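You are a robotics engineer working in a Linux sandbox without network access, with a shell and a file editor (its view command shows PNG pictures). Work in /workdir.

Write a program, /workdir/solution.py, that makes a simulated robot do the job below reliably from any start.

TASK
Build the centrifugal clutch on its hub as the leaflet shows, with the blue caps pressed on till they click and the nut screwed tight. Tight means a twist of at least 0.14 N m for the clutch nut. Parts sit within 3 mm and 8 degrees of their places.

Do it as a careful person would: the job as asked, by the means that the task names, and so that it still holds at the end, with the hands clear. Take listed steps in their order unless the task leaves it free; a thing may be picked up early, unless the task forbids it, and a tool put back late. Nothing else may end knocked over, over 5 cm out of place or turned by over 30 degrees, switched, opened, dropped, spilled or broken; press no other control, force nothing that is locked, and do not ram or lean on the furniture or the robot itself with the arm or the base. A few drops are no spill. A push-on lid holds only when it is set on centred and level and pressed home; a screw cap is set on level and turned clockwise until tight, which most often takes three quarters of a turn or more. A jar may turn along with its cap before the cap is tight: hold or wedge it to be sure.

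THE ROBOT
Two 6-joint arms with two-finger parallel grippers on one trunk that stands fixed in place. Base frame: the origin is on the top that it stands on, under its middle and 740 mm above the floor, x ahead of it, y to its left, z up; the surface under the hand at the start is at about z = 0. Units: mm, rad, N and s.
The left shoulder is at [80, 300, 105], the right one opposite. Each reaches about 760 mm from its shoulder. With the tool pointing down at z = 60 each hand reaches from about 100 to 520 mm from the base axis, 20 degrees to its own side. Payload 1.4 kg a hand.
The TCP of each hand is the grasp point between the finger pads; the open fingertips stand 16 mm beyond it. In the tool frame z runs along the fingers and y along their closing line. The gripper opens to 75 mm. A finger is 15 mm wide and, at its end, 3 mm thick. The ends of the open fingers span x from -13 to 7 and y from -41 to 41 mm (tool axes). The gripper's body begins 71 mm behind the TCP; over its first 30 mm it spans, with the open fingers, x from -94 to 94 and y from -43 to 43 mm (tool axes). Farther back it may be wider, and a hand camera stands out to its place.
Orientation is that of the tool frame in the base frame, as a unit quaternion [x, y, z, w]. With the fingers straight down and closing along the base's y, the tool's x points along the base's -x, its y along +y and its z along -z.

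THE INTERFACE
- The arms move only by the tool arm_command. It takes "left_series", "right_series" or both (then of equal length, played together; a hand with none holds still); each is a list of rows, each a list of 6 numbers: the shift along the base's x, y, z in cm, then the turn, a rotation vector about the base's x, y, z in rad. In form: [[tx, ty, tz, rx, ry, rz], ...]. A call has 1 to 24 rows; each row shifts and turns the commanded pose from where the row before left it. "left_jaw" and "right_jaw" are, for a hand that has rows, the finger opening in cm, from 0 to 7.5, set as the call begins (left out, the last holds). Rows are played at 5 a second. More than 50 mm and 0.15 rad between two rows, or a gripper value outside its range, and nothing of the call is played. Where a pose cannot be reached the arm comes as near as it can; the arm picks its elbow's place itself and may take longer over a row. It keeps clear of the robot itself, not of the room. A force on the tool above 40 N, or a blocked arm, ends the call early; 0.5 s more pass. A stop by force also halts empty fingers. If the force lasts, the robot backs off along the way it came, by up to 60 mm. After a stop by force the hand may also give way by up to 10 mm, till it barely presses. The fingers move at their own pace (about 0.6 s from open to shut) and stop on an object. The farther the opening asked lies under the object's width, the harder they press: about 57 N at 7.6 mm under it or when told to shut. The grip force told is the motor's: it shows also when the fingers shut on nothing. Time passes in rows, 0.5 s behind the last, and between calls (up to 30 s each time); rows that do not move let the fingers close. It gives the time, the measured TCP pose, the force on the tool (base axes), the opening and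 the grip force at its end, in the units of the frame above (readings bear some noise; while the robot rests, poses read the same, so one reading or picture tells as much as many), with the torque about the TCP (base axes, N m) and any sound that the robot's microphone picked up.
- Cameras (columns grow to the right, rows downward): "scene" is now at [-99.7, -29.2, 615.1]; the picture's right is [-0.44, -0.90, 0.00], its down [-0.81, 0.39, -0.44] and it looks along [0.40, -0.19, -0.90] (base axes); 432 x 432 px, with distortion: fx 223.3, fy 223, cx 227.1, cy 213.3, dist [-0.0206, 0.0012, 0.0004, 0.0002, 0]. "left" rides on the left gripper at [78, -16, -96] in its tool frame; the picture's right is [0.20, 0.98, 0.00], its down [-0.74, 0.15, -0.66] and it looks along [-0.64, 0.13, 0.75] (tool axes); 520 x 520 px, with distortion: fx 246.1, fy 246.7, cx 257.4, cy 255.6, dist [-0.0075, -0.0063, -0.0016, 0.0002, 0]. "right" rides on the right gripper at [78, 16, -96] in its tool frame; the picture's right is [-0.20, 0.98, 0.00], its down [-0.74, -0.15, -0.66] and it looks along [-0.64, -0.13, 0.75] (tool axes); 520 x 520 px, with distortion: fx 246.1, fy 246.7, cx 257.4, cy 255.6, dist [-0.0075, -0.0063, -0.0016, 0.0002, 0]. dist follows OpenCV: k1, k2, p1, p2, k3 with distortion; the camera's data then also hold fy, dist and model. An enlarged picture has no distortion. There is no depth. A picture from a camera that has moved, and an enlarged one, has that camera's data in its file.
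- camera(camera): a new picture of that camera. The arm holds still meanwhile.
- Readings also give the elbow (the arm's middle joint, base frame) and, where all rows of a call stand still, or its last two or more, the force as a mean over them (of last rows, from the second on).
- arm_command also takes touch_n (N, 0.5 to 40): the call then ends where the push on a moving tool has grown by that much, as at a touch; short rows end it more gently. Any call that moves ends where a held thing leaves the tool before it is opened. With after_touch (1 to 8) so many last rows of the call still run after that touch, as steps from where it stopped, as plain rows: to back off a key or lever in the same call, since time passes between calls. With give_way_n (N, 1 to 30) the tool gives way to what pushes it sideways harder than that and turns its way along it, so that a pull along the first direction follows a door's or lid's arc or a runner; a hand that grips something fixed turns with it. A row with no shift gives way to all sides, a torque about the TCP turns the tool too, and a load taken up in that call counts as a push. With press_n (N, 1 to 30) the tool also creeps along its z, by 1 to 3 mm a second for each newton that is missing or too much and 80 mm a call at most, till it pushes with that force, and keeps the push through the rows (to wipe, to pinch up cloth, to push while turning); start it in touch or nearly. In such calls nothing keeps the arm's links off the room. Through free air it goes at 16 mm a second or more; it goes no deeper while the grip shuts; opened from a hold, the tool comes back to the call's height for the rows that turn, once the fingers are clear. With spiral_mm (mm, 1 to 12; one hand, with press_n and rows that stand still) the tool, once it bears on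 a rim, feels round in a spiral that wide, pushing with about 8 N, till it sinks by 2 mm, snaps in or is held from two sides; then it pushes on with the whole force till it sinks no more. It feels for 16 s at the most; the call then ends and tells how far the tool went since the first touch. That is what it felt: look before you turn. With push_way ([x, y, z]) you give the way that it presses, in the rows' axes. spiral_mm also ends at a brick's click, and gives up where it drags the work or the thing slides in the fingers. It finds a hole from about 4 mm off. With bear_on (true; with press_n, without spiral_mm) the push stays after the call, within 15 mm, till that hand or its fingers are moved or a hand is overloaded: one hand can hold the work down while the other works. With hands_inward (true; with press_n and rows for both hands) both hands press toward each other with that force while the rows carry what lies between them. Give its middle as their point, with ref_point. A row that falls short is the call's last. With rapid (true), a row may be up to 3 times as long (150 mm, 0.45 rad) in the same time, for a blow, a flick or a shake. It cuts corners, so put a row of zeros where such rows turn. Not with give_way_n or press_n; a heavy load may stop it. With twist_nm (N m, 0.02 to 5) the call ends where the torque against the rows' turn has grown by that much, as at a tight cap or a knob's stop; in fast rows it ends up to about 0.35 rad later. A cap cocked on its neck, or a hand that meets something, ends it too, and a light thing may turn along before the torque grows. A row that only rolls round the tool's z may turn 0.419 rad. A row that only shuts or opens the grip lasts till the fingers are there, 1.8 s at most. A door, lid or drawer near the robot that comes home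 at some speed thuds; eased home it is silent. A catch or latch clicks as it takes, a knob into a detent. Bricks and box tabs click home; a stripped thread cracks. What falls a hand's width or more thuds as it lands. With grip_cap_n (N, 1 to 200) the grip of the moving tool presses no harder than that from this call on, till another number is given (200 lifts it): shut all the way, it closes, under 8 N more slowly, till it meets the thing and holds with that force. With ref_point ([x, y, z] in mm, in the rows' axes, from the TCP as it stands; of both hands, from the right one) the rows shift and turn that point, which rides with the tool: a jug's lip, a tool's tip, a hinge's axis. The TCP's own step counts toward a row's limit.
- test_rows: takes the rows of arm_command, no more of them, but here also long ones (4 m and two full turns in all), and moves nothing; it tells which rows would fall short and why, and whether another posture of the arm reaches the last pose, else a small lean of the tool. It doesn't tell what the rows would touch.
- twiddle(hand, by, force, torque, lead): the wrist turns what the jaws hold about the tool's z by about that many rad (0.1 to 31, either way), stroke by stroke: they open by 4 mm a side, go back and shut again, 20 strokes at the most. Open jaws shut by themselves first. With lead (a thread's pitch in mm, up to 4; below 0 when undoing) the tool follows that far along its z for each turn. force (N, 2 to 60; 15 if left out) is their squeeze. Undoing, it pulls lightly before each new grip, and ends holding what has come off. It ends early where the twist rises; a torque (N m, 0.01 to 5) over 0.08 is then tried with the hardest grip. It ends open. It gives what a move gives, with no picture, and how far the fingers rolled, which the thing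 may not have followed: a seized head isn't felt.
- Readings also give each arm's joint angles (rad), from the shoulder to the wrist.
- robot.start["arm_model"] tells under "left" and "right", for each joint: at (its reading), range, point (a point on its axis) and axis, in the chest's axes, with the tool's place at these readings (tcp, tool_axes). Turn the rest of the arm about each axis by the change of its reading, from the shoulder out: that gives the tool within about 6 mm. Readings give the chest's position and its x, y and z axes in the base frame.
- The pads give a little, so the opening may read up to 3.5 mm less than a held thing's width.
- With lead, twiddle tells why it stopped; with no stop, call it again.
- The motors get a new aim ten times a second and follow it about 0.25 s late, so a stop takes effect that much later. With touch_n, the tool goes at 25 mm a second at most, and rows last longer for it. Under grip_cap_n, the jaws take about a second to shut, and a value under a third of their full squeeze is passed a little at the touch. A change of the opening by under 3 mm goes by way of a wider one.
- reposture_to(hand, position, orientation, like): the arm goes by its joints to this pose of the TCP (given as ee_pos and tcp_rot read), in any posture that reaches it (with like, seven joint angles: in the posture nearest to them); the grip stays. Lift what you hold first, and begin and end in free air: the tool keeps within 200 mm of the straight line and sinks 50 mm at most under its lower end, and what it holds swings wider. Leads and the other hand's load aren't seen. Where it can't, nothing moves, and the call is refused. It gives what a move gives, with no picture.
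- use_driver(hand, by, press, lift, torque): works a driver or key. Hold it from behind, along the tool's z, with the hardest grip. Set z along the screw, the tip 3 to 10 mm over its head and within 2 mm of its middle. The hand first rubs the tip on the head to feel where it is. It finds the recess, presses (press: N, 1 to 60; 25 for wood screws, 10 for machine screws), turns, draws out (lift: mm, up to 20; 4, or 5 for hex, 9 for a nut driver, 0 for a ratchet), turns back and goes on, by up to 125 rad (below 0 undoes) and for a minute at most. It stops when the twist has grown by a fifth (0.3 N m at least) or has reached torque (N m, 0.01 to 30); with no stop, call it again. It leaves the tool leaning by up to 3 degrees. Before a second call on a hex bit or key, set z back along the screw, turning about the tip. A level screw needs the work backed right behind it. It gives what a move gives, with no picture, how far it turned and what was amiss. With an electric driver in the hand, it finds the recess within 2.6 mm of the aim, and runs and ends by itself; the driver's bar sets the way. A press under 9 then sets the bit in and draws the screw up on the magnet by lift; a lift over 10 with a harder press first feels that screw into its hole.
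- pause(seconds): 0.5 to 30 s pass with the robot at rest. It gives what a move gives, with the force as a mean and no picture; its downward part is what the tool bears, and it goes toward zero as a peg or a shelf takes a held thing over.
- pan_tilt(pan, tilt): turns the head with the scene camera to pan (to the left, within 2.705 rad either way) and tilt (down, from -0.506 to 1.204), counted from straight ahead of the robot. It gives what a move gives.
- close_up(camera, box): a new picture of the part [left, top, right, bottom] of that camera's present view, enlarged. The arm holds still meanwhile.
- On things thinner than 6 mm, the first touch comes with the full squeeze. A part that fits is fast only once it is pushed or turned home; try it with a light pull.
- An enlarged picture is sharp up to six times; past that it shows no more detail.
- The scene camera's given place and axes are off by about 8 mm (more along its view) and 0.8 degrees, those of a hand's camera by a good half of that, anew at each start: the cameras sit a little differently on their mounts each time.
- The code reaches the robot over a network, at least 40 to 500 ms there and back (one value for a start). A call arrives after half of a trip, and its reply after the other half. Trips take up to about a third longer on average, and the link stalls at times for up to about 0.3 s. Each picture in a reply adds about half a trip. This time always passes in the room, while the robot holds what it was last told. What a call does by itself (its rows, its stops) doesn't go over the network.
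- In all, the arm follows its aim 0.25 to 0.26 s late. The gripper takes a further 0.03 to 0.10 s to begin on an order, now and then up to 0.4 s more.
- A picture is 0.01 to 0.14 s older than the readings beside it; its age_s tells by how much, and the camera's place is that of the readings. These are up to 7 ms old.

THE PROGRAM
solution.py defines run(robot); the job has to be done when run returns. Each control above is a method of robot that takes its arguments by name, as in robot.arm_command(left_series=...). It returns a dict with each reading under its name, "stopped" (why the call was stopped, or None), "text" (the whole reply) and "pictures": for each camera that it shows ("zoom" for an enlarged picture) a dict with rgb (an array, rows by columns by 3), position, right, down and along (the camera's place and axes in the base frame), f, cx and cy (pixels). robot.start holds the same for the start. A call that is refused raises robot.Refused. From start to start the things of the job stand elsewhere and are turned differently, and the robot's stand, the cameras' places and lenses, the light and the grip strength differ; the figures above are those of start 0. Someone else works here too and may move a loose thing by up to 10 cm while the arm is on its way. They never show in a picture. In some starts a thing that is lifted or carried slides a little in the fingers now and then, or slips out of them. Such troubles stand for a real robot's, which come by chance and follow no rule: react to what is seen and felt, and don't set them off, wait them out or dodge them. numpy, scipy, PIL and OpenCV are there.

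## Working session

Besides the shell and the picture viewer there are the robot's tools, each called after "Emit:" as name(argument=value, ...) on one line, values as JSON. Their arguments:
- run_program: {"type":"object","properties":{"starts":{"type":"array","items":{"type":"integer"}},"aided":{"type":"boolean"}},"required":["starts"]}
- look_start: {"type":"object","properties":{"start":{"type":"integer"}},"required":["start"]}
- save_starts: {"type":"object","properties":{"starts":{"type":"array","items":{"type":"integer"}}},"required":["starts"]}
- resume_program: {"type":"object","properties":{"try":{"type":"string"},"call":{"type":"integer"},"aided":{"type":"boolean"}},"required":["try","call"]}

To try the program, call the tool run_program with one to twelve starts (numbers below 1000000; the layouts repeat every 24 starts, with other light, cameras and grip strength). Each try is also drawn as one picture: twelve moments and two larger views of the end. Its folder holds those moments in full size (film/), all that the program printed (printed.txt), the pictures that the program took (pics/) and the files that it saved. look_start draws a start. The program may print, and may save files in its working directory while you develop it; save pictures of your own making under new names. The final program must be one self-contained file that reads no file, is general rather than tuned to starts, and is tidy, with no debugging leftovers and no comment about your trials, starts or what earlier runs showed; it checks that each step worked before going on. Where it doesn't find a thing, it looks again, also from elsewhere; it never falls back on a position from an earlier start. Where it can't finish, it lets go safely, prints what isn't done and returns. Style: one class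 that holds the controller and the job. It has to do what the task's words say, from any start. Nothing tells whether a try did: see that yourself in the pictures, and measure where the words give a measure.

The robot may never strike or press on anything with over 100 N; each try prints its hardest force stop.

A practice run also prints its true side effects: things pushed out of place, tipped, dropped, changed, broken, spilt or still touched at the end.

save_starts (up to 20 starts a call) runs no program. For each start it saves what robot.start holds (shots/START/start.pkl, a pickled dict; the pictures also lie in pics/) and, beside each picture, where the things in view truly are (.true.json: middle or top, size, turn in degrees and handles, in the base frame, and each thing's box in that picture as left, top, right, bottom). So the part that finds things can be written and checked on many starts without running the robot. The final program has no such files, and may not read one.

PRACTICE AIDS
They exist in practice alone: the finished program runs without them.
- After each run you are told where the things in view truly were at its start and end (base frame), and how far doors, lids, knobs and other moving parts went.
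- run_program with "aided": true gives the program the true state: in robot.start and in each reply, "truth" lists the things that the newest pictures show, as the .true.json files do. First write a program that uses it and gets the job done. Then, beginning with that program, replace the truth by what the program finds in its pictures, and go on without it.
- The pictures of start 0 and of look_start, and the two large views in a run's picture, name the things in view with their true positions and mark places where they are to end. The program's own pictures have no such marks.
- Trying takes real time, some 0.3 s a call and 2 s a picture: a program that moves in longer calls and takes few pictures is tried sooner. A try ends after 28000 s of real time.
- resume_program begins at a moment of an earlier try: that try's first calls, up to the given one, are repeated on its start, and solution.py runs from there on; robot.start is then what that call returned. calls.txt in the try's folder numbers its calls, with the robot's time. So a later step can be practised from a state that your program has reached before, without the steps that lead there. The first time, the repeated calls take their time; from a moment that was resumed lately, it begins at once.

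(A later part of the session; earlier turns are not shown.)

```bash
cd /workdir && sed -n 1,470p src/e_job.py
```

```text
# ---------------------------------------------------------------- the job

HEAD_TILT = 1.1
NEAR_BODY = 35
LEANS = range(-24, 33, 8)
NUT_LEAN = 7
NUT_GRASP = KINDS["nut"].grips[0] @ leaning(NUT_LEAN * DEG)


class ClutchBuilder:
    """Steers the two arms by their cameras and builds the clutch."""

    def __init__(self, robot):
        self.robot = robot
        self.reading = robot.start
        self.arms = [self.new_arm(side) for side in ARM_FEET]
        self.hub = self.head = self.area = None
        self.floors, self.fixtures = [], []
        self.fitted, self.loose, self.runners_up = [], [], []
        self.mishaps, self.mirages = [], []
        self.heard = ""
        self.unsure = False
        self.unchecked_seat = None
        self.relays = 0

    def new_arm(self, side):
        arm = Record(side=side, foot=ARM_FEET[side], error=USUAL_ERROR.copy(), doubt=np.diag(ERROR_SPREAD ** 2),
                     play=0.0, view=make_view(self.robot.start["pictures"][side]), part=None, grasp=None,
                     width=0, shut=False, resting=False, knows_hub=False)
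        arm.aim = self.read_tool(arm)
        arm.mount = inv(arm.view.pose) @ arm.aim
        arm.joints = joints_for(arm.foot, arm.aim)
        return arm

    # ------------------------------------------------------------ moving

    def read_tool(self, arm):
        turn = Rotation.from_quat(self.reading[arm.side + "_tcp_rot"])
        return pose(turn.as_matrix(), self.reading[arm.side + "_ee_pos"])

    def tool(self, arm):
        return true_tool(arm, joints_for(arm.foot, self.read_tool(arm)), arm.error)

    def opening(self, arm):
        return self.reading[arm.side + "_opening"]

    def take_reading(self, arm, reading):
        """What was learnt about one posture fades as the arm leaves it."""
        self.reading, arm.resting = reading, False
        self.heard += "".join(line for line in reading["text"].splitlines() if "heard" in line)
        joints = joints_for(arm.foot, self.read_tool(arm))
        arm.play = np.clip(arm.play - joints[0] + arm.joints[0], -BACKLASH, BACKLASH)
        kept = np.r_[np.ones(18), np.full(6, np.exp(-0.03 - norm(joints - arm.joints) / 0.8))]
        arm.error = arm.error * kept
        arm.doubt = arm.doubt * np.outer(kept, kept) + np.diag(ERROR_SPREAD ** 2 * (1.00002 - kept ** 2))
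        arm.joints = joints

    def play(self, arm, aims, jaw=None, **options):
        """Command these poses, a row each. Returns False if a twist or the arm's reach ended it early."""
        if jaw is not None:
            options[arm.side + "_jaw"], arm.shut = float(np.clip(jaw, 0, 75)) / 10, jaw == 0
        for first in range(0, len(aims), 24):
            way = [arm.aim, *aims[first:first + 24]]
            self.take_reading(arm, self.robot.arm_command(**{arm.side + "_series": rows_along(way)}, **options))
            arm.aim, stopped = way[-1], self.reading["stopped"]
            if stopped or "out of reach" in self.reading["text"]:
                self.take_up_lag(arm)
                if stopped and not ("twist_nm" in options and "torque" in stopped):
                    raise RuntimeError(f"the {arm.side} arm was stopped: {stopped}")
                return False
        return True

    def take_up_lag(self, arm):
        """Count further moves from where the hand has come to rest."""
        note("lag", step_of(inv(arm.aim) @ self.read_tool(arm)))
        arm.aim = self.read_tool(arm)

    def relax(self, arm):
        """Command the hand to where it is, so that it pushes on nothing."""
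        self.play(arm, sweep(arm.foot, joints_for(arm.foot, arm.aim), arm.joints))

    def way_through(self, arm, postures):
        """Poses, a row apart, from the commanded one through these sets of joint angles."""
        postures = [joints_for(arm.foot, arm.aim), *np.clip(postures, *JOINT_RANGE)]
        return np.array([arm.aim] + [T for a, b in zip(postures, postures[1:]) for T in sweep(arm.foot, a, b)])

    def is_allowed(self, arm, postures):
        """Whether the robot would go this way. It is asked where the way leads near its body."""
        way = self.way_through(arm, postures)
        if body_gap(arm, joints_for(arm.foot, way), self.opening(arm)).min() > NEAR_BODY:
            return True
        rows = rows_along(way[np.linspace(0, len(way) - 1, min(len(way), 25)).round().astype(int)])
        return "fall short" not in self.robot.test_rows(**{arm.side + "_series": rows})["text"]

    def glide(self, arm, postures, **options):
        """Move through these sets of joint angles, easing into the last."""
        way = self.way_through(arm, postures)
        nearly = way[-1] @ nudge(0.25 * step_of(inv(way[-1]) @ way[-2]))
        return self.play(arm, [*way[1:-1], nearly, way[-1], way[-1]], **options)

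    def slide(self, arm, by, pace):
        """Shift the commanded pose by so much, no farther than pace in a row."""
        shares = np.r_[np.linspace(0, 1, int(norm(by) / pace) + 2)[1:], 1]
        self.play(arm, [shift(*by * share) @ arm.aim for share in shares])

    def settle(self, arm, point, goal, within, tries=6):
        """Ease the sticking joints on till a point of the tool is at its goal."""
        for _ in range(tries):
            off = goal - apply(self.tool(arm), point)
            if norm(off * [1, 1, 0.5]) < within:
                return
            self.play(arm, [shift(*np.clip(0.8 * off, -4, 4)) @ arm.aim])

    def blocks(self, without=None):
        """Everything that stands on the floors but for one part, and the floors that rise beside that part."""
        parts = [part for part in self.loose + self.fitted if part is not without]
        ledges = [floor for floor in self.floors if without and floor[2] > lowest(without) + 4]
        return self.fixtures + ledges + [each for part in parts for each in part_blocks(part)]

    def route(self, arm, target, spare):
        """Postures that lead up, across and down to a tool pose, no higher than it takes to stay clear."""
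        balls, blocks = hand_balls(self.opening(arm)), self.floors + self.blocks(arm.part)
        if arm.part:
            sort = KINDS[arm.part.name]
            load = apply(inv(arm.grasp), sort.form.edges[::5, :3])
            balls = np.r_[balls, np.c_[load, np.full(len(load), 2 + sort.sag)]]
        ends, routes = (self.tool(arm), target), []
        for height in min(T[2, 3] for T in ends) + np.arange(0, 260, 15):
            climbs = [max(height - T[2, 3], 0) for T in ends]
            up, down = (ladder(arm, T, T[2, 3] + np.linspace(0, climb, int(climb / 35 + 1.99)), spare)
                        for T, climb in zip(ends, climbs))
            across = np.linspace(up[-1], down[-1], int(norm(up[-1] - down[-1]) / 0.06) + 2)
            room = min(clearance(true_tool(arm, across, arm.error), balls, blocks).min() - 16,
                       body_gap(arm, across, self.opening(arm)).min() / 20 - 0.5)
            routes.append(Record(cost=-room, postures=up[1:] + down[::-1]))
            if room > 0 and self.is_allowed(arm, routes[-1].postures):
                return routes[-1].postures
        routes = [route.postures for route in sorted(routes, key=lambda route: route.cost)[:5]]
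        allowed = next((postures for postures in routes if self.is_allowed(arm, postures)), None)
        if not allowed and body_gap(arm, routes[0][-1], self.opening(arm)) < NEAR_BODY:
            self.mishaps.append(target)
            raise RuntimeError(f"the {arm.side} arm would meet the robot's body")
        return allowed or routes[0]

    def travel(self, arm, target, **options):
        arrived = any(self.glide(arm, self.route(arm, target, spare), **options) for spare in (0.01, 0.07, 0.15))
        lag = step_of(inv(arm.aim) @ self.read_tool(arm))
        sag = 10 + KINDS[arm.part.name].sag / 2 if arm.part else 0
        touching = norm(self.reading[arm.side + "_torque"]) > 1
        if not arrived or touching or norm(lag[:3]) > 18 + sag or norm(lag[3:]) > (6 + sag / 10) * DEG:
            note("LAG", lag)
            self.relax(arm)
            self.mishaps.append(target)
            raise RuntimeError(f"the {arm.side} arm does not get to its goal")
        self.take_up_lag(arm)

    def rise(self, arm, *heights):
        T = self.tool(arm)
        self.glide(arm, ladder(arm, T, T[2, 3] + np.array(heights)))

    def rest(self, but=None):
        """Lift the arms out of each other's way and out of the head's view."""
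        for arm in self.arms:
            if arm is not but and not arm.resting:
                self.travel(arm, true_tool(arm, REST, arm.error))
                arm.resting = True

    # ------------------------------------------------------------ looking with a hand

    def enlarge(self, camera, whole, pixels):
        """A close-up of the part of a camera's view that holds these pixels."""
        full = len(whole.rgb)
        low, high = np.clip([pixels.min(0), pixels.max(0)], 0, full)
        size = int(np.clip((high - low).max(), np.ceil(full / 6), full))
        left, top = np.clip((low + high - size) / 2, 0, full - size).astype(int).tolist()
        reply = self.robot.close_up(camera=camera, box=[left, top, left + size, top + size])
        return make_view(reply["pictures"]["zoom"])

    def hand_view(self, arm, form, T, margin):
        """A close-up of a shape at T (camera frame)."""
        points = apply(T, form.edges[:, :3])
        pixels = project(arm.view, np.r_[points - margin * (X + Y), points + margin * (X + Y)])
        return self.enlarge(arm.side, arm.view, pixels)

    def hand(self, arm):
        """The shape of the hand and its pose before its own camera."""
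        opening = self.opening(arm)
        return shape(hulls=[*both_fingers(FINGER_TIP, opening), *both_fingers(FINGER_ROOT, opening), PALM]), arm.mount

    def mask_hand(self, arm, view):
        for hull in self.hand(arm)[0].hulls:
            corners = cv2.convexHull(np.int32(project(view, apply(arm.mount, hull))))
            cv2.polylines(cv2.fillConvexPoly(view.masked, corners, 1), [corners], True, 1, int(view.f / 100) + 1)

    def find_fingers(self, arm):
        """Learn from the open fingertips how the camera sits on the hand."""
        fingers = shape(hulls=both_fingers(FINGER_TIP, self.opening(arm)))
        view = self.enlarge(arm.side, arm.view, project(arm.view, arm.mount[:3, 3]) + [[-105], [105]])
        found = locate(view, fingers, [shift(0, 0, depth) @ arm.mount for depth in range(-14, 15, 2)],
                       12, 0.5, [5, 5, 5, 0.003, 0.003, 0.003])
        trace(view, "fingers", fingers, found, arm.mount)
        if found.score > 0.5:
            arm.mount = found.pose

    def sight(self, arm, form, where, spread, grain, others, turns, least):
        """Find a shape that should be at where, within spread, and correct the arm's error by it.

        Returns its pose, or None if it is not seen there.
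        """
        read = joints_for(arm.foot, self.read_tool(arm))

        def expected(error):
            return arm.mount @ inv(true_tool(arm, read, error)) @ where

        guess = expected(arm.error)
        slope = np.array([step_of(inv(guess) @ expected(arm.error + step)) for step in np.eye(24) * 1e-4]).T / 1e-4
        doubt = slope @ arm.doubt @ slope.T + np.diag(np.square(spread))
        vague = np.sqrt(np.linalg.eigvalsh(doubt[:3, :3])[-1])
        radius = 3 * vague + 3
        view = self.hand_view(arm, form, guess, radius)
        self.mask_hand(arm, view)
        others = [(other, guess @ inv(where) @ T) for other, T in others]
        if arm.part:
            others.append((KINDS[arm.part.name].form, arm.mount @ inv(arm.grasp)))
        depths = np.arange(-int(vague / 2.5), int(vague / 2.5) + 1) * 5
        guesses = [shift(*unit(guess[:3, 3]) * depth) @ guess @ spin(turn) for depth in depths for turn in turns]
        leeway = 2 * doubt + np.diag([1, 1, 1, 1e-4, 1e-4, 1e-4])
        found = locate(view, form, guesses, radius, grain, leeway, others, keep=4)
        if len(turns) > 3:
            reach = 2 * grain * view.f / guess[2, 3]
            found = best(fit(view, form, found.pose @ spin(turn), leeway, reach, others) for turn in turns)
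            period = len(turns) * (turns[1] - turns[0])
            found.pose = found.pose @ spin(-period * np.round(rotvec(inv(guess) @ found.pose)[2] / period))
            found = fit(view, form, found.pose, leeway, 3, others)
        trace(view, "sight %.1f" % vague, form, found, guess, others)
        if found.score < least or found.shown < (0.03 if form is HUB else 0.08):
            return None
        gain = arm.doubt @ slope.T @ np.linalg.solve(np.eye(6) + found.info @ doubt, found.info)
        arm.error = arm.error + gain @ step_of(inv(guess) @ found.pose)
        arm.doubt = arm.doubt - gain @ slope @ arm.doubt
        arm.doubt = (arm.doubt + arm.doubt.T) / 2
        return true_tool(arm, read, arm.error) @ inv(arm.mount) @ found.pose

    def built(self, base, without=None):
        return [(base, self.hub)] + [(KINDS[part.name].form, part.pose) for part in self.fitted if part is not without]

    def sight_hub(self, arm, *covers):
        """Correct the arm's error by the hub. A first, wide search also goes by the large parts on it."""
        form, others = HUB, []
        for part in (*self.fitted, *covers):
            if part.name in ("plate", "drum") and not arm.knows_hub:
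                form = join(form, lifted(KINDS[part.name].form, part.pose[2, 3]))
            else:
                others.append((KINDS[part.name].form, part.pose))
        spread = [0.1, 0.1, 0.2, 0.002, 0.002, 0.002]
        turns, least = ([0], 0.45) if arm.knows_hub else (np.array([-3, 0, 3]) * DEG, 0.6)
        if self.sight(arm, form, self.hub, spread, 1.5, others, turns, least) is None:
            arm.doubt, arm.knows_hub = np.diag(ERROR_SPREAD ** 2), False
            raise RuntimeError(f"the {arm.side} hand does not find the hub")
        arm.knows_hub = True

    def sight_part(self, arm, part, spread, any_turn=False):
        """Measure the pose of a part that should be within spread of where it was. Returns whether it is seen."""
        sort, folds = KINDS[part.name], len(KINDS[part.name].turns)
        any_turn = any_turn and 1 < folds < ROUND and upright(part)
        turns = (fractions(60 // folds | 1, 1) - 0.5) * 2 * np.pi / folds if any_turn else [0]
        yaw = 0.3 if any_turn else 1e-3 if folds == ROUND else 0.05
        lean = 0.1 if tipping(part.pose) == 90 or part.name == "washer" else 0.03
        spread = [spread, spread, min(spread, 3) if upright(part) else spread, lean, lean, yaw]
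        least = 0.38 if part.name == "damper" else 0.48  # black rubber has faint edges
        seen = self.sight(arm, sort.form, part.pose, spread, sort.grain, self.built(SPINDLE, part), turns, least)
        if seen is not None:
            part.pose = seen
        return seen is not None

    def is_reversed(self, arm, cap):
        """Whether from near by a cap has its closed end the other way round. If so, its pose is put right."""
        guess, flip = arm.mount @ inv(self.tool(arm)) @ cap.pose, pose(rot(X * np.pi), KINDS["cap"].height * Z)
        view = self.hand_view(arm, CAP, guess, 11)
        self.mask_hand(arm, view)
        kept, flipped = (locate(view, CAP, [T], 11, 0.4, [1, 1, 1, 0.03, 0.03, 1e-3]) for T in (guess, guess @ flip))
        note("ends", kept.score, flipped.score)
        if flipped.score < max(kept.score + 0.06, 0.65):
            return False
        cap.pose, cap.merit, cap.by_hand = cap.pose @ flip, flipped.score, True
        return True

    def sight_load(self, arm):
        """Measure how the part sits between the fingers."""
        sort, guess = KINDS[arm.part.name], arm.mount @ inv(arm.grasp)
        self.check_grip(arm)
        view = self.hand_view(arm, sort.form, guess, 6)
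        yaw = 1e-3 if len(sort.turns) == ROUND else 0.05
        spread, hand = [2, 2, 2, 0.03, 0.03, yaw], [self.hand(arm)]
        found = locate(view, sort.form, [guess], 7, sort.grain, spread, hand)
        if found.score < 0.65:
            pivot = arm.mount @ shift(-2, 0, 10)
            turns = [0] if len(sort.turns) == ROUND else range(-12, 13, 4)
            guesses = [pivot @ pose(rot(np.array([0, nod, turn]) * DEG)) @ inv(pivot) @ guess
                       for nod in range(-20, 21, 5) for turn in turns]
            again = locate(view, sort.form, guesses, 7, sort.grain, spread, hand, keep=6)
            found = again if again.score > found.score + 0.08 else found
        trace(view, "load", sort.form, found, guess, [self.hand(arm)])
        if found.score < 0.45:
            raise RuntimeError(f"the {arm.part.name} does not sit right in the fingers")
        arm.grasp = inv(found.pose) @ arm.mount

    def look_at(self, arm, point):
        """Bring a hand to where its camera sees a point, a little from the side and from as near as is safe."""
        eye = inv(arm.mount)[:3, 3]
        poses = np.array([shift(*point) @ turn @ pose(leaning(lean * DEG)) @ shift(*-eye - far * GAZE)
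                          for far in (220, 270, 330, 400, 480) for lean in range(-20, 51, 10) for turn in turns_of(18)])
        rays = riding(poses, eye[None]) - point
        blocks = self.floors + self.blocks()
        costs = self.pose_costs(arm, poses, self.opening(arm), 10) + norm(rays[:, 0]) / 100
        costs += 3 * np.abs(np.arccos(unit(rays)[:, 0, 2]) - 25 * DEG)
        costs += 9 * (clearance(poses, hand_balls(self.opening(arm)), blocks) < 35)
        costs += 3 * (gaps(point + rays * np.linspace(0.1, 1, 16)[:, None], blocks).min(1) < 0)
        self.rest(but=arm)
        self.travel(arm, poses[costs.argmin()])

    def take_over(self, arm):
        """Make room for an arm, and let it learn its error from the hub if it has not yet."""
        self.rest(but=arm)
        if not arm.knows_hub:
            self.look_at(arm, apply(self.hub, DISC_TOP * Z))
            self.sight_hub(arm)

    def nearest_arm(self, point):
        return min(self.arms, key=lambda arm: norm(arm.foot - point))

    # ------------------------------------------------------------ finding the jig and the parts

    def whole_view(self, camera):
        return make_view(self.robot.camera(camera=camera)["pictures"][camera])

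    def tiled_view(self, camera, whole, points, stride):
        """A sharp picture of these points, put together from close-ups so many pixels apart."""
        pixels = project(whole, apply(inv(whole.pose), points))
        pixels = pixels[in_picture(whole, pixels)]
        if not len(pixels):
            raise RuntimeError(f"the {camera} camera does not see the bench")
        corners = np.unique((pixels - pixels.min(0)) // stride, axis=0) * stride + pixels.min(0)
        return stitch(whole, [self.enlarge(camera, whole, corner + [[-3], [stride + 3]]) for corner in corners])

    def find_hub(self):
        """Turn the head to the hub, and learn from the jig how the head's camera truly stands over the bench."""
        self.rest()
        for pan in (0, -0.6, 0.6, -1.2, 1.2):
            self.robot.pan_tilt(pan=pan, tilt=HEAD_TILT)
            near = red_middle(self.whole_view("scene"))
            if near is None:
                continue
            self.robot.pan_tilt(pan=float(heading(near + 400 * X)), tilt=HEAD_TILT)
            around = np.mgrid[-360:361:30, -360:361:30, 0:1].reshape(3, -1).T
            view = self.tiled_view("scene", self.whole_view("scene"), near + around[norm(around) < 360], 100)
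            found = find_jig(view, near)
            trace(view, "jig", JIG, found, found.pose)
            if found.score > 0.6:
                self.hub = on_bench(view.pose @ found.pose)
                self.head = view.pose = self.hub @ inv(found.pose)
                scenery = scenery_blocks(find_leaflet(view, self.hub), self.hub)
                self.area = work_area(self.hub, scenery)
                self.floors, self.fixtures = jig_blocks(self.hub)
                self.fixtures += scenery
                return True
        raise RuntimeError("the hub is nowhere to be seen")

    def free_seats(self, name):
        taken = [part.seat for part in self.fitted if part.name == name]
        return [seat for seat in range(len(STEPS[name].seats)) if seat not in taken]

    def bench_colour(self, whole):
        bare = self.area[gaps(self.area, self.floors[1:]) > 10]
        pixels = project(whole, apply(inv(whole.pose), bare))
        pixels = np.r_[pixels[in_sight(whole, bare, self.blocks())], [whole.lens[:2, 2]]]
        return np.median(sample(whole.smooth, pixels[None])[0], 0)

    def rank(self, parts):
        """Of each kind, believe in as many of these parts as the clutch still lacks."""
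        self.loose, self.runners_up = [], []
        for part in apart(parts):
            lacking = len(self.free_seats(part.name)) > sum(each.name == part.name for each in self.loose)
            (self.loose if lacking else self.runners_up).append(part)

    def remember(self, name, T, merit):
        self.rank(self.loose + self.runners_up + [Record(name=name, pose=T, merit=merit, by_hand=merit > SURE)])

    def forget(self, part):
        self.loose = [each for each in self.loose if each is not part]
        self.runners_up = [each for each in self.runners_up if each is not part]

    def doubts(self, part):
        """How often a hand has looked at this part in vain."""
        return sum(each.name == part.name and overlap(part, each) for each in self.mirages)

    def survey(self):
        """Look for all loose parts with the head. Returns which points of the work area it sees."""
        self.rest()
        whole = self.whole_view("scene")
        whole.pose = self.head
        wanted = {name: len(self.free_seats(name)) for name in STEPS if self.free_seats(name)}
        view = self.tiled_view("scene", whole, self.area, 66)
        found = find_parts(view, wanted, self.area, self.floors, self.built(JIG), self.bench_colour(whole))
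        for part in found:
            part.by_hand, part.merit = False, part.merit - 0.15 * self.doubts(part)
        self.rank(found + [part for part in self.loose if part.by_hand])
        show(view, self.loose + self.runners_up, self.loose)
        joints = np.array([[tool_at(arm.foot, REST[:count])[:3, 3] for arm in self.arms] for count in range(1, 7)])
        limbs, eye = np.linspace(joints[:-1], joints[1:], 8).reshape(-1, 1, 3), self.head[:3, 3]
        past_the_arms = (norm(np.cross(limbs - eye, unit(self.area - eye))) > 55).all(0)
        return past_the_arms & in_sight(whole, self.area, self.blocks())

    def survey_by_hand(self, name, point):
        """The same for one kind of part, with a hand's camera and round a point. It may also lie on the clutch."""
        arm = min(self.arms, key=lambda arm: norm(arm.foot - point) + 60 * arm.resting)
        self.take_over(arm)
        self.look_at(arm, point)
        whole, patch = self.whole_view(arm.side), norm(self.area - point) < 170
        whole.pose = self.tool(arm) @ inv(arm.mount)
        view = self.tiled_view(arm.side, whole, self.area[patch], 200)
        self.mask_hand(arm, whole)
        self.mask_hand(arm, view)
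        clutch = solid_blocks(SPINDLE, self.hub) + [each for part in self.fitted for each in part_blocks(part)]
        floors = self.floors + [each for each in clutch if each[3] >= 14]
        built, bench = self.built(JIG), self.bench_colour(whole)
        found = find_parts(view, {name: len(STEPS[name].seats)}, self.area[patch], floors, built, bench)
        seats = apply(self.hub, riding(np.array(STEPS[name].seats), KINDS[name].middle[None])[:, 0])
        likeliest, found = [part for part in found if norm(seats - middle(part)).min() > 12][:3], []
        for part in likeliest:
            T = inv(whole.pose) @ part.pose
            close = stitch(whole, [self.hand_view(arm, KINDS[name].form, T, 12)])
            self.mask_hand(arm, close)
            pixel = project(close, apply(T, KINDS[name].middle))
            again = apart(match_part(close, name, pixel, floors, built, bench, keep=10))
            note(None, close, part, again)
            if again:
                T = again[0].pose if again[0].merit > part.merit - 0.2 else part.pose
                found.append(Record(name=name, pose=T, merit=max(again[0].merit, part.merit), by_hand=True))
        if name in ("plate", "drum") and not any(part.merit > PLAIN for part in found):
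            spots = islice(likely_spots(view, name, self.area[patch], bench), 4)
            found += [part for pixel in spots for part in match_propped(view, name, pixel, bench)]
        if not any(part.merit > SURE for part in found):
            self.mishaps.append(self.tool(arm))
        self.rank(found + [part for part in self.loose + self.runners_up if part.name != name or all(
            norm(middle(part) - middle(each)) > 20 for each in found if each.merit > SURE)])
        show(view, self.loose + self.runners_up, self.loose)
        return patch & in_sight(whole, self.area, self.blocks())

    def seek(self, name):
        """Loose parts of a kind that are known for sure. Till there is one, a hand looks at what is
        doubtful or tipped, the head looks again, and then the hands look where it is least well seen."""
        chances = np.exp(-(norm(self.area - self.hub[:3, 3]) / 400) ** 2)
        seen = self.survey() if self.unsure else None
        for looks in range(24):
            hinted, least = np.interp(looks, [1, 7], [LIKELY, FAINT]), np.interp(looks, [14, 22], [SURE, LIKELY])
            parts = [part for part in self.loose + self.runners_up if part.name == name]
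            sure = [part for part in parts if (part.merit > least if part.by_hand else
                                               part.merit > SURE and upright(part) and len(self.mishaps) < 2)]
            doubtful = [part for part in parts if part.merit > hinted and self.doubts(part) < 3]
            if sure:
                return sure[:len(self.free_seats(name))]
            if doubtful:
                self.forget(doubtful[0])
                self.survey_by_hand(name, middle(doubtful[0]))
                if not any(part.name == name and part.by_hand and part.merit > SURE for part in self.loose):
                    self.mirages.append(doubtful[0])
            elif seen is None:
```

```bash
cd /workdir && sed -n 471,944p src/e_job.py
```

```text
                seen = self.survey()
            else:
                chances[seen] *= 0.05
                point = self.area[((norm(self.area - self.area[:, None]) < 70) @ chances).argmax()]
                seen = self.survey_by_hand(name, point) | (norm(self.area - point) < 50)
        raise RuntimeError(f"no {name} is to be seen")

    # ------------------------------------------------------------ planning

    def pose_costs(self, arm, poses, opening, rise, without=None):
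        """How awkward each tool pose is: stretched out, near a joint's limit there or rise higher, near things or
        the robot itself, with the camera's view blocked, or like one in which something went wrong."""
        joints = joints_to_reach(arm, poses)
        spare = np.minimum(slack(joints), slack(joints_to_reach(arm, shift(0, 0, rise) @ poses))).min(-1)
        truly = slack(true_joints(arm, shift(0, 0, rise) @ poses)).min(-1)
        costs = np.where((spare > 0.015) & (poses[..., 2, 2] < -0.6), 2 * np.exp(-np.abs(spare) / 0.05), np.inf)
        costs += 0.05 * joints[..., 5] ** 2 + np.clip(3 - 3 * joints[..., 2], 0, 2) + np.clip(-60 * truly, 0, 6)
        fair = np.isfinite(costs)
        if fair.any():
            poses, balls, blocks = poses[fair], hand_balls(opening), self.blocks(without)
            postures = np.array([joints[fair], joints_to_reach(arm, shift(0, 0, 40) @ poses)])
            sightline = np.c_[np.linspace(BETWEEN_TIPS, inv(arm.mount)[:3, 3], 14)[2:], np.full(12, 6)]
            costs[fair] += (crowding(clearance(poses, balls, blocks) / 2)
                            + crowding((clearance(poses, balls, self.floors) + 2) / 0.7)
                            + crowding(body_gap(arm, postures, opening).min(0) / 8)
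                            + np.clip(2 - wrist_gap(arm, joints[fair], blocks) / 3, 0, 8)
                            + np.clip(1 - clearance(poses, sightline, blocks) / 5, 0, 1.5)
                            + sum(2 * np.exp(-(norm(off[:, :2, 3]) / 25) ** 2 - (norm(off[:, :3, 0]) / 0.5) ** 2)
                                  for off in (poses - T for T in self.mishaps)))
        return costs

    def plan(self, arm, part, places, rise, leans=LEANS):
        """The ways for an arm to take a part and set it on one of these places."""
        puts = np.array(places)[:, None] @ KINDS[part.name].turns
        tipped_grasps = end_grasps if tipping(part.pose) == tipping(places[0]) else righting_grasps
        for grasp in upright_grasps(part, leans) if upright(part) else tipped_grasps(part):
            taking = self.pose_costs(arm, part.pose @ grasp.taking, grasp.width + 11, 15, part)
            taking[np.abs((part.pose @ grasp.taking)[:, 2, 1]) > 0.5] = np.inf  # the fingers come from above
            if np.isfinite(taking).any():
                putting = self.pose_costs(arm, puts @ grasp.putting, grasp.width + 4, rise, part).min(1)
                for index, place in enumerate(places):
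                    yield Record(cost=grasp.cost + taking.min() + putting[index], arm=arm, part=part, index=index,
                                 place=place, taking=grasp.taking[taking.argmin()], putting=grasp.putting,
                                 width=grasp.width)

    def plan_fitting(self, parts):
        """The best way to put one of these parts of a kind on a free seat."""
        name, step = parts[0].name, STEPS[parts[0].name]
        seats = [self.hub @ step.seats[seat] for seat in self.free_seats(name)]
        arms = [self.screwing_arm()] if name == "nut" else self.arms
        rise = step.entries[0] + 4 + KINDS[name].sag - seats[0][2, 3]
        return cheapest(plan for arm in arms for part in parts if upright(part)
                        for plan in self.plan(arm, part, seats, rise, [NUT_LEAN] if name == "nut" else LEANS))

    def plan_relay(self, parts, tipped):
        """The best way to set one of these parts on the bench, standing where it is easy
        to take and fit, or lying where it is easy to stand up."""
        name = parts[0].name
        parts = [part for part in parts if tipping(part.pose) - tipped in (0, 90)]
        if not parts:
            return cheapest([])
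        places, stands = self.free_places(name, tipped), self.free_places(name, 0)
        onward = [cheapest(plan for arm in self.arms for plan in self.plan(arm, there, stands, 15)).cost + 3 if tipped
                  else self.plan_fitting([there]).cost for there in (Record(name=name, pose=place) for place in places)]
        plans = [plan for arm in self.arms for part in parts for plan in self.plan(arm, part, places, 15)]
        for plan in plans:
            plan.cost += min(onward[plan.index], 50) + 1.5 + 2 * self.relays
        return cheapest(plans)

    def plan_drag(self, part):
        """The best way to draw a part, with shut fingertips on its top, toward where a hand can take it."""
        touches = [turn @ pose(rot(Y * lean * DEG)) @ roll @ leaning(0)
                   for turn, lean, roll in product(turns_of(18), (0, 20, 35, 44, 50), turns_of(18))]
        on_lower_corner = [T @ shift(np.clip(30 * T[2, 0], -5, 5), 0, 0) for T in touches]
        touches = shift(*middle(part)[:2], highest(part)) @ np.array(on_lower_corner)
        stands, blocks, plans = self.free_places(part.name, 0), self.blocks(part), []
        for arm, way in product(self.arms, 75 * turns_of(12)[:, :3, 0]):
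            if gaps(middle(part) * [1, 1, 0] + np.linspace(way / 5, way, 5), blocks).min() > KINDS[part.name].radius:
                there = Record(name=part.name, pose=shift(*way) @ part.pose)
                costs = sum(self.pose_costs(arm, shift(*way * share) @ touches, 3, 10, part) for share in (0, 1))
                costs += min(cheapest(self.plan(arm, there, stands, 15)).cost, 20)
                costs += norm(middle(there) - stands[0][:3, 3]) / 50
                plans.append(Record(cost=costs.min(), arm=arm, part=part, touch=touches[costs.argmin()], way=way))
        return cheapest(plans)

    def free_places(self, name, tipped):
        """Poses for a part on the bare bench, with room round them, that both hands reach."""
        sort = KINDS[name]
        spots = self.area[(self.area[:, 0] > 140) & (norm(self.area - self.hub[:3, 3]) < 310)]
        room = gaps(spots, self.floors[1:] + self.blocks()) - sort.span
        stretch = np.max([norm((spots - arm.foot)[:, :2]) for arm in self.arms], 0)
        merit = np.minimum(room, 50) - np.maximum(stretch - 360, 0) / 4 - 500 * (room < 12)
        first = spots[merit.argmax()]
        second = spots[np.where(norm(spots - first) > 50, merit, -999).argmax()]
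        part = Record(name=name, pose=pose(rot(X * tipped * DEG)) @ shift(*-sort.middle))
        turns = turns_of(12) if tipped else turns_of(8)[:max(8 // len(sort.turns), 1)]
        return [shift(*spot - lowest(part) * Z) @ turn @ part.pose for spot in (first, second) for turn in turns]

    def stroke(self, arm):
        """The nut's seat in turns 5 degrees apart, as far round clockwise as an arm can follow."""
        seats = self.hub @ STEPS["nut"].seats[0] @ np.r_[turns_of(72), turns_of(72)][::-1]
        nut = next((part for part in self.fitted if part.name == "nut"), None)
        costs = self.pose_costs(arm, seats @ NUT_GRASP, 32, 9, nut)
        return max(np.split(seats, np.nonzero(costs > 7)[0]), key=len)[2:-3]

    def screwing_arm(self):
        return max(self.arms, key=lambda arm: len(self.stroke(arm)) - norm(arm.foot - self.hub[:3, 3]) / 20)

    def best_turn(self, arm, place, grasp, rise):
        """Of the turns in which the held part suits a place, the easiest for the arm."""
        places = place @ KINDS[arm.part.name].turns
        costs = [up + self.pose_costs(arm, shift(0, 0, up) @ places @ grasp, arm.width + 4, rise - up, arm.part)
                 for up in (0, 4, 10)]
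        return places[np.min(costs, 0).argmin()]

    # ------------------------------------------------------------ handling parts

    def check_grip(self, arm):
        if abs(self.opening(arm) + 1 - arm.width) > 4:
            raise RuntimeError(f"the {arm.part.name} is not between the fingers")

    def pick(self, plan):
        """Take a part up. Returns False if what the hand learns on its way calls for a new plan."""
        arm, part, sort = plan.arm, plan.part, KINDS[plan.part.name]
        informed = arm.knows_hub
        self.take_over(arm)
        if not informed:
            return False
        grasp, wide = plan.taking, plan.width + 11
        planned = part.pose @ grasp
        above = highest(part) - apply(planned, BETWEEN_TIPS)[2]
        narrower = wide if self.opening(arm) > wide else None
        self.travel(arm, raised(arm, planned, planned[2, 3] + above + 28), jaw=narrower)
        if not self.sight_part(arm, part, 5, any_turn=True):
            self.forget(part)
            raise RuntimeError(f"the {part.name} is not where it was seen")
        target = part.pose @ grasp
        room = clearance(target, hand_balls(wide), self.blocks(part))
        if room < -3 or norm(rotvec(inv(planned) @ target)) > 12 * DEG:
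            return False
        if part.name == "cap" and self.is_reversed(arm, part):
            return False
        self.glide(arm, ladder(arm, target, [target[2, 3] + above + 5]), jaw=wide)
        if not self.is_allowed(arm, [joints_to_reach(arm, target)]):
            self.mishaps.append(target)
            return False
        if not self.sight_part(arm, part, 1):
            raise RuntimeError(f"the {part.name} is lost from sight")
        target = part.pose @ grasp
        self.glide(arm, [joints_to_reach(arm, target)])
        self.settle(arm, BETWEEN_TIPS, apply(target, BETWEEN_TIPS), 0.9, 3)
        note("pick", part.name, step_of(inv(target) @ self.tool(arm)))
        if norm((self.tool(arm) - target)[:3, 3] + Z) > 5:
            raise RuntimeError(f"the fingers do not get round the {part.name}")
        arm.part, arm.grasp, arm.width = part, plan.putting if upright(part) else grasp, plan.width
        self.forget(part)
        self.play(arm, [shift(0, 0, -2 * (part.name == "washer")) @ arm.aim], jaw=0, grip_cap_n=sort.force)
        note("grip", self.opening(arm), self.reading[arm.side + "_grip_force"])
        try:
            self.check_grip(arm)
            self.slide(arm, (14 + sort.sag / 2) * Z, 7)
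            self.sight_load(arm)
        except RuntimeError:
            self.glide(arm, [joints_to_reach(arm, target)])
            self.let_go(arm, wide)
            raise
        return True

    def drag(self, plan):
        """Draw a part along the bench. Where it ends up has to be seen afresh."""
        arm, part, expected = plan.arm, plan.part, middle(plan.part)
        self.take_over(arm)
        self.travel(arm, raised(arm, plan.touch, plan.touch[2, 3] + 25), jaw=40)
        self.forget(part)
        if not self.sight_part(arm, part, 5, any_turn=True):
            raise RuntimeError(f"the {part.name} is not where it was seen")
        above = shift(*middle(part) - expected + 3 * Z) @ plan.touch
        self.glide(arm, [joints_to_reach(arm, above)], jaw=1)
        self.settle(arm, BETWEEN_TIPS, apply(above, BETWEEN_TIPS), 1.5)
        note("DRAG", step_of(inv(above) @ self.tool(arm)), plan.way)
        shares = np.r_[0, 0, np.linspace(0, 1, 12)]
        self.glide(arm, [joints_to_reach(arm, shift(*plan.way * share - 16 * Z) @ above) for share in shares])
        self.rise(arm, 5, 15, 35)
        self.unsure = True

    def let_go(self, arm, opening):
        """Take the load off the fingers, open them and draw them up."""
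        arm.part = None
        self.relax(arm)
        if arm.shut:
            self.play(arm, [arm.aim] * 2, jaw=max(opening, self.opening(arm) + 4), grip_cap_n=200)
        self.rise(arm, 6, 14, 30)
        self.take_up_lag(arm)

    def load_foot(self, arm):
        """The middle of the held part's foot, in the tool frame."""
        return apply(inv(arm.grasp), KINDS[arm.part.name].foot)

    def lower_to(self, arm, height, beyond, within):
        """Lower the held part to a height; where it catches, ease it round under a light push."""
        point = self.load_foot(arm)
        above = apply(self.tool(arm), point)
        aimed = apply(true_tool(arm, joints_for(arm.foot, arm.aim), arm.error), point)
        self.slide(arm, (height - beyond - aimed[2]) * Z, 5)
        for radius in (5, 7.5, None):
            note("lowered", height, apply(self.tool(arm), point)[2], self.reading[arm.side + "_ft_force"], self.opening(arm))
            self.check_grip(arm)
            foot = apply(self.tool(arm), point)
            if foot[2] < height + within:
                return norm((foot - above)[:2]) < 7
            if radius:
                circle = [shift(*polar(radius, angle), 0) @ arm.aim for angle in np.arange(12) * np.pi / 4]
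                self.play(arm, circle + [arm.aim])
        return False

    def hover(self, arm, seat, height):
        """Hold the part level and right above its seat, with its foot at a height."""
        above = shift(0, 0, height - seat[2, 3]) @ seat
        for _ in range(3):
            T = above @ arm.grasp
            self.glide(arm, ladder(arm, T, np.linspace(self.tool(arm)[2, 3], T[2, 3], 3)))
            self.sight_load(arm)
            self.sight_hub(arm)
            askew = norm(rotvec(inv(above @ arm.grasp) @ self.tool(arm)))
            if askew < DEG:
                break
        if askew > 4 * DEG:
            raise RuntimeError(f"the {arm.side} arm cannot hold the {arm.part.name} level over its seat")
        self.settle(arm, self.load_foot(arm), apply(above, KINDS[arm.part.name].foot), 0.6)
        note("settled", step_of(inv(above) @ self.tool(arm) @ inv(arm.grasp)))

    def set_down(self, arm, place, grasp):
        """Stand the held part on the bench, with the hand as it is in that grasp."""
        part, target = arm.part, self.best_turn(arm, place, grasp, 15) @ grasp
        sag = KINDS[part.name].sag
        self.travel(arm, shift(0, 0, 18 + sag) @ target)
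        self.check_grip(arm)
        self.slide(arm, (target[2, 3] - self.tool(arm)[2, 3] - 4 - sag / 2) * Z, 6)
        note("SETDOWN", angle_between((self.tool(arm) @ inv(arm.grasp))[:3, 2], Z) / DEG, lowest(Record(name=part.name, pose=self.tool(arm) @ inv(arm.grasp))), self.tool(arm)[2, :3], self.reading[arm.side + "_ft_force"])
        self.let_go(arm, arm.width + 11)
        self.remember(part.name, place, 1 if upright(part) and not self.unsure else SURE)

    def put_on(self, plan):
        """Lower the held part onto its seat, let it go and see how it sits."""
        arm, part, step = plan.arm, plan.part, STEPS[plan.part.name]
        height, nut = plan.place[2, 3], part.name == "nut"
        lift = KINDS[part.name].sag - height
        seat = self.stroke(arm)[0] if nut else self.best_turn(arm, plan.place, arm.grasp, step.entries[0] + 4 + lift)
        high = shift(0, 0, SHAFT_TOP + 14 + lift) @ seat @ arm.grasp
        self.travel(arm, raised(arm, high, high[2, 3]))
        if KINDS[part.name].span > 30:
            self.sight_load(arm)
        self.check_grip(arm)
        self.sight_hub(arm)
        self.heard, self.unchecked_seat = "", self.free_seats(part.name)[plan.index]
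        for nearer in (0, 0, 1.5, -1.5):  # a camera judges worst how far away a thing is
            self.hover(arm, shift(*nearer * unit(high[:2, 0]), 0) @ seat, step.entries[0] + 2.5)
            if self.start_thread(arm) if nut else all(self.lower_to(arm, entry - 4, 6, 0.5) for entry in step.entries):
                break
            self.rise(arm, 0, 10)
        else:
            raise RuntimeError(f"the {part.name} does not go on")
        if not nut:
            self.lower_to(arm, height + step.short, 7, 3)
        self.let_go(arm, arm.width + (3.8 if part.name == "shoe" else 5))  # inside a shoe, a finger is near the shaft
        if not self.inspect(arm, part.name):
            raise RuntimeError(f"the {part.name} is not seen on its seat")

    def inspect(self, arm, name):
        """Look for a part on the seat last worked at. It counts as fitted if it sits right, and else as still loose."""
        seat, leeway = self.unchecked_seat, STEPS[name].short * (name in ("washer", "nut"))
        right = Record(name=name, pose=self.hub @ STEPS[name].seats[seat], seat=seat, clicked=self.clicked())
        part = Record(name=name, pose=shift(0, 0, leeway) @ right.pose)
        self.sight_hub(arm, right)
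        if not self.sight_part(arm, part, 2.5, any_turn=name != "plate"):
            return False
        if name == "washer" and any(self.sight_part(arm, each, 0.5) for each in self.fitted if each.name == "bearing"):
            return False  # a washer would hide the bearing: that was the drum's boss
        off, self.unchecked_seat = middle(part) - middle(right), None
        note("INSPECT", name, off, angle_between(part.pose[:3, 2], Z) / DEG)
        if norm(off[:2]) < 5 and off[2] < 4 + leeway and part.pose[2, 2] > np.cos(7 * DEG):
            right.pose = part.pose if name == "nut" else right.pose
            self.fitted.append(right)
        else:
            self.remember(name, part.pose, 1)
        return True

    # ------------------------------------------------------------ the caps and the nut

    def clicked(self):
        """Whether a cap was heard to snap on, and not to pop off again."""
        return max(self.heard.rfind("snap"), self.heard.rfind("click")) > self.heard.rfind("pop")

    def press_cap(self, cap):
        """Press a cap with the shut fingertips till it clicks, or firmly if it has clicked before."""
        targets = cap.pose @ turns_of(ROUND) @ leaning(0, (KINDS["cap"].height + 5) * Z)
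        arm = min(self.arms, key=lambda arm: self.pose_costs(arm, targets, 3, 6, cap).min() + arm.resting)
        self.take_over(arm)
        target, self.heard = targets[self.pose_costs(arm, targets, 3, 6, cap).argmin()], ""
        self.travel(arm, shift(0, 0, 6) @ target, jaw=3)
        self.sight_hub(arm)
        self.glide(arm, [joints_to_reach(arm, target)])
        self.settle(arm, BETWEEN_TIPS, apply(target, BETWEEN_TIPS), 1)
        idle = self.reading[arm.side + "_ft_force"][2]
        for _ in range(10):
            self.slide(arm, -7 * Z, 3)
            note("pressed", step_of(inv(target) @ self.tool(arm)), self.reading[arm.side + "_ft_force"])
            if self.clicked() or abs(self.reading[arm.side + "_ft_force"][2] - idle) > (16 if cap.clicked else 20):
                break
        self.rise(arm, 0, 10, 20)
        cap.clicked |= self.clicked()
        if not cap.clicked:
            raise RuntimeError("a cap has not clicked")
        return True

    def turn_nut(self, arm, seats, height, **options):
        """Lead the fingers through these turns of the nut, with its foot at a height."""
        joints = joints_to_reach(arm, shift(0, 0, height - seats[0][2, 3]) @ seats @ arm.grasp)
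        return self.play(arm, [tool_at(arm.foot, each) for each in np.clip(joints, *JOINT_RANGE)], **options)

    def start_thread(self, arm):
        """Set the nut on the shaft, give it a first turn, and try with a light pull whether it has caught."""
        stroke = self.stroke(arm)
        stroke = stroke[norm((stroke @ arm.grasp - self.tool(arm))[:, :3, 0]).argmin():]
        top = stroke[0][2, 3] + STEPS["nut"].short
        self.lower_to(arm, top, 4, 1.5)
        if self.turn_nut(arm, stroke, top - 4, twist_nm=0.3):
            self.slide(arm, 12 * Z, 6)
            note("pulled", apply(self.tool(arm), self.load_foot(arm))[2], self.reading[arm.side + "_ft_force"])
            if apply(self.tool(arm), self.load_foot(arm))[2] < top + 3.5:
                return True
        done = norm((stroke @ arm.grasp - self.tool(arm))[:, :3, 0]).argmin()
        self.turn_nut(arm, stroke[done::-1], top + 6)
        return False

    def tighten(self, nut):
        """Run the nut down stroke by stroke till it stands firm against the wrist."""
        arm = self.screwing_arm()
        self.take_over(arm)
        stroke, arm.grasp = self.stroke(arm), NUT_GRASP
        self.travel(arm, raised(arm, stroke[0] @ arm.grasp, SHAFT_TOP + 42))
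        self.play(arm, [arm.aim], jaw=32, grip_cap_n=200)
        self.sight_hub(arm)
        self.glide(arm, ladder(arm, stroke[0] @ arm.grasp, nut.pose[2, 3] + np.array([36, 28, 21])))
        at, limit, idle = 0, 0.25, 0.05
        for _ in range(40):
            self.sight_part(arm, nut, 1, any_turn=True)
            height = np.clip(nut.pose[2, 3], stroke[0][2, 3], stroke[0][2, 3] + 8) - PITCH / 2
            start = np.abs(wrap(heading(stroke[:12, :2, 0].T) - heading(nut.pose[:, 0]), np.pi / 3)).argmin()
            back = np.linspace(at, start, abs(at - start) // 4 + 2).round().astype(int)
            self.turn_nut(arm, stroke[[*back[1:], start]], height, rapid=True)
            self.take_up_lag(arm)
            self.turn_nut(arm, stroke[[start]], height, jaw=0)
            if abs(self.opening(arm) - KINDS["nut"].width) > 4:
                raise RuntimeError("the nut is not between the fingers")
            tight = False
            if self.turn_nut(arm, stroke[start + 1:], height, twist_nm=limit):
                idle = self.reading[arm.side + "_torque"][2]
            else:
                self.play(arm, [self.hub @ spin(-turn * DEG) @ inv(self.hub) @ arm.aim for turn in (3.5, 7, 7, 7)])
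                tight, limit = self.reading[arm.side + "_torque"][2] - idle > TIGHT, min(limit + 0.03, 0.4)
            note("stroke", start, nut.pose[2, 3], self.opening(arm), idle, self.reading[arm.side + "_torque"][2], self.reading[arm.side + "_ft_force"])
            nut.pose = pose(self.tool(arm) @ inv(arm.grasp), apply(self.hub, height * Z))
            if tight:
                self.let_go(arm, 32)
                if height > stroke[0][2, 3] + 4:
                    raise RuntimeError("the nut binds above its seat")
                return True
            self.play(arm, [arm.aim], jaw=32)
            at = norm((stroke - nut.pose)[:, :3, 0]).argmin()
        raise RuntimeError("the nut does not get tight")

    # ------------------------------------------------------------ the whole job

    def clear_hands(self):
        """Set down what a hand still holds, and open fingers that are shut on something."""
        for arm in self.arms:
            if arm.part:
                self.relax(arm)
            if arm.part and self.opening(arm) > 3:
                arm.width = self.opening(arm) + 1
                places = self.free_places(arm.part.name, tipping(arm.part.pose))
                puts = np.array(places)[:, None] @ KINDS[arm.part.name].turns @ arm.grasp
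                self.set_down(arm, places[self.pose_costs(arm, puts, arm.width, 15).min(1).argmin()], arm.grasp)
            elif not arm.resting:
                self.let_go(arm, 20)

    def insist(self, action, *arguments, tries):
        """Repeat an action till it has worked. After a mishap, clear the hands and trust nothing seen before."""
        for _ in range(tries):
            try:
                if self.unsure:
                    self.clear_hands()
                if action(*arguments):
                    self.mishaps, self.relays, self.unsure = [], 0, False
                    return True
            except (RuntimeError, ValueError, IndexError, cv2.error, self.robot.Refused) as trouble:
                print(f"Trying again: {trouble}.")
                note("TROUBLE", trouble)
                self.mishaps += [self.tool(arm) for arm in self.arms if not arm.resting]
                self.unsure = True
        return False

    def free_up(self, part):
        """Draw a part that no hand can take away from there, or else have a closer look at it."""
        plan = self.plan_drag(part) if part.by_hand or part.merit > PLAIN else cheapest([])
        if plan.cost < np.inf:
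            self.drag(plan)
        elif not part.by_hand:
            part.merit = SURE
        else:
            self.forget(part)
            self.mirages.append(part)
            raise RuntimeError(f"no hand gets at a {part.name}")

    def fit_one(self, name, left):
        """Do the next thing that it takes to fit a part of this kind. Returns whether only so many seats are left."""
        if self.unchecked_seat is not None:
            point = apply(self.hub @ STEPS[name].seats[self.unchecked_seat], KINDS[name].middle)
            arm = self.nearest_arm(point)
            self.look_at(arm, point)
            self.inspect(arm, name)
            self.unchecked_seat = None
        if len(self.free_seats(name)) > left:
            parts, self.unsure = self.seek(name), False
            plan = direct = self.plan_fitting(parts)
            if direct.cost > 4:
                plan = cheapest([direct, self.plan_relay(parts, 0), self.plan_relay(parts, 90)])
            note("PLAN", name, direct.cost, plan.cost)
            if plan.cost == np.inf:
                self.free_up(parts[0])
            elif self.pick(plan):
                if plan is direct:
                    self.put_on(plan)
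                else:
                    self.relays += upright(plan.part)
                    self.set_down(plan.arm, plan.place, plan.arm.grasp if upright(plan.part) else plan.putting)
        return len(self.free_seats(name)) <= left

    def build(self):
        """Follow the leaflet. Returns what is not done."""
        if not self.insist(self.find_hub, tries=3):
            return ["the hub was not found, so nothing is built"]
        for name in STEPS:
            for left in reversed(range(len(self.free_seats(name)))):
                checkpoint(self)
                if not self.insist(self.fit_one, name, left, tries=16):
                    return self.shortcomings()
                if name == "cap":
                    self.insist(self.press_cap, self.fitted[-1], tries=3)
        checkpoint(self)
        tight = self.insist(self.tighten, self.fitted[-1], tries=4)
        return self.shortcomings() + ["the nut is not screwed tight"] * (not tight)

    def shortcomings(self):
        return ([f"{len(self.free_seats(name))} x {name} not fitted" for name in STEPS if self.free_seats(name)] +
                ["a cap was not heard to click" for part in self.fitted if part.name == "cap" and not part.clicked])

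    def withdraw(self):
        self.rest()
        return True

    def run(self):
        for arm in self.arms:
            self.find_fingers(arm)
        undone = self.build()
        if not self.insist(self.withdraw, tries=6):
            undone.append("the hands are not clear")
        note("UNDONE", str(undone))
        print("Not done: " + "; ".join(undone) + "." if undone else "The clutch is built.")


def run(robot):
    ClutchBuilder(robot).run()
```

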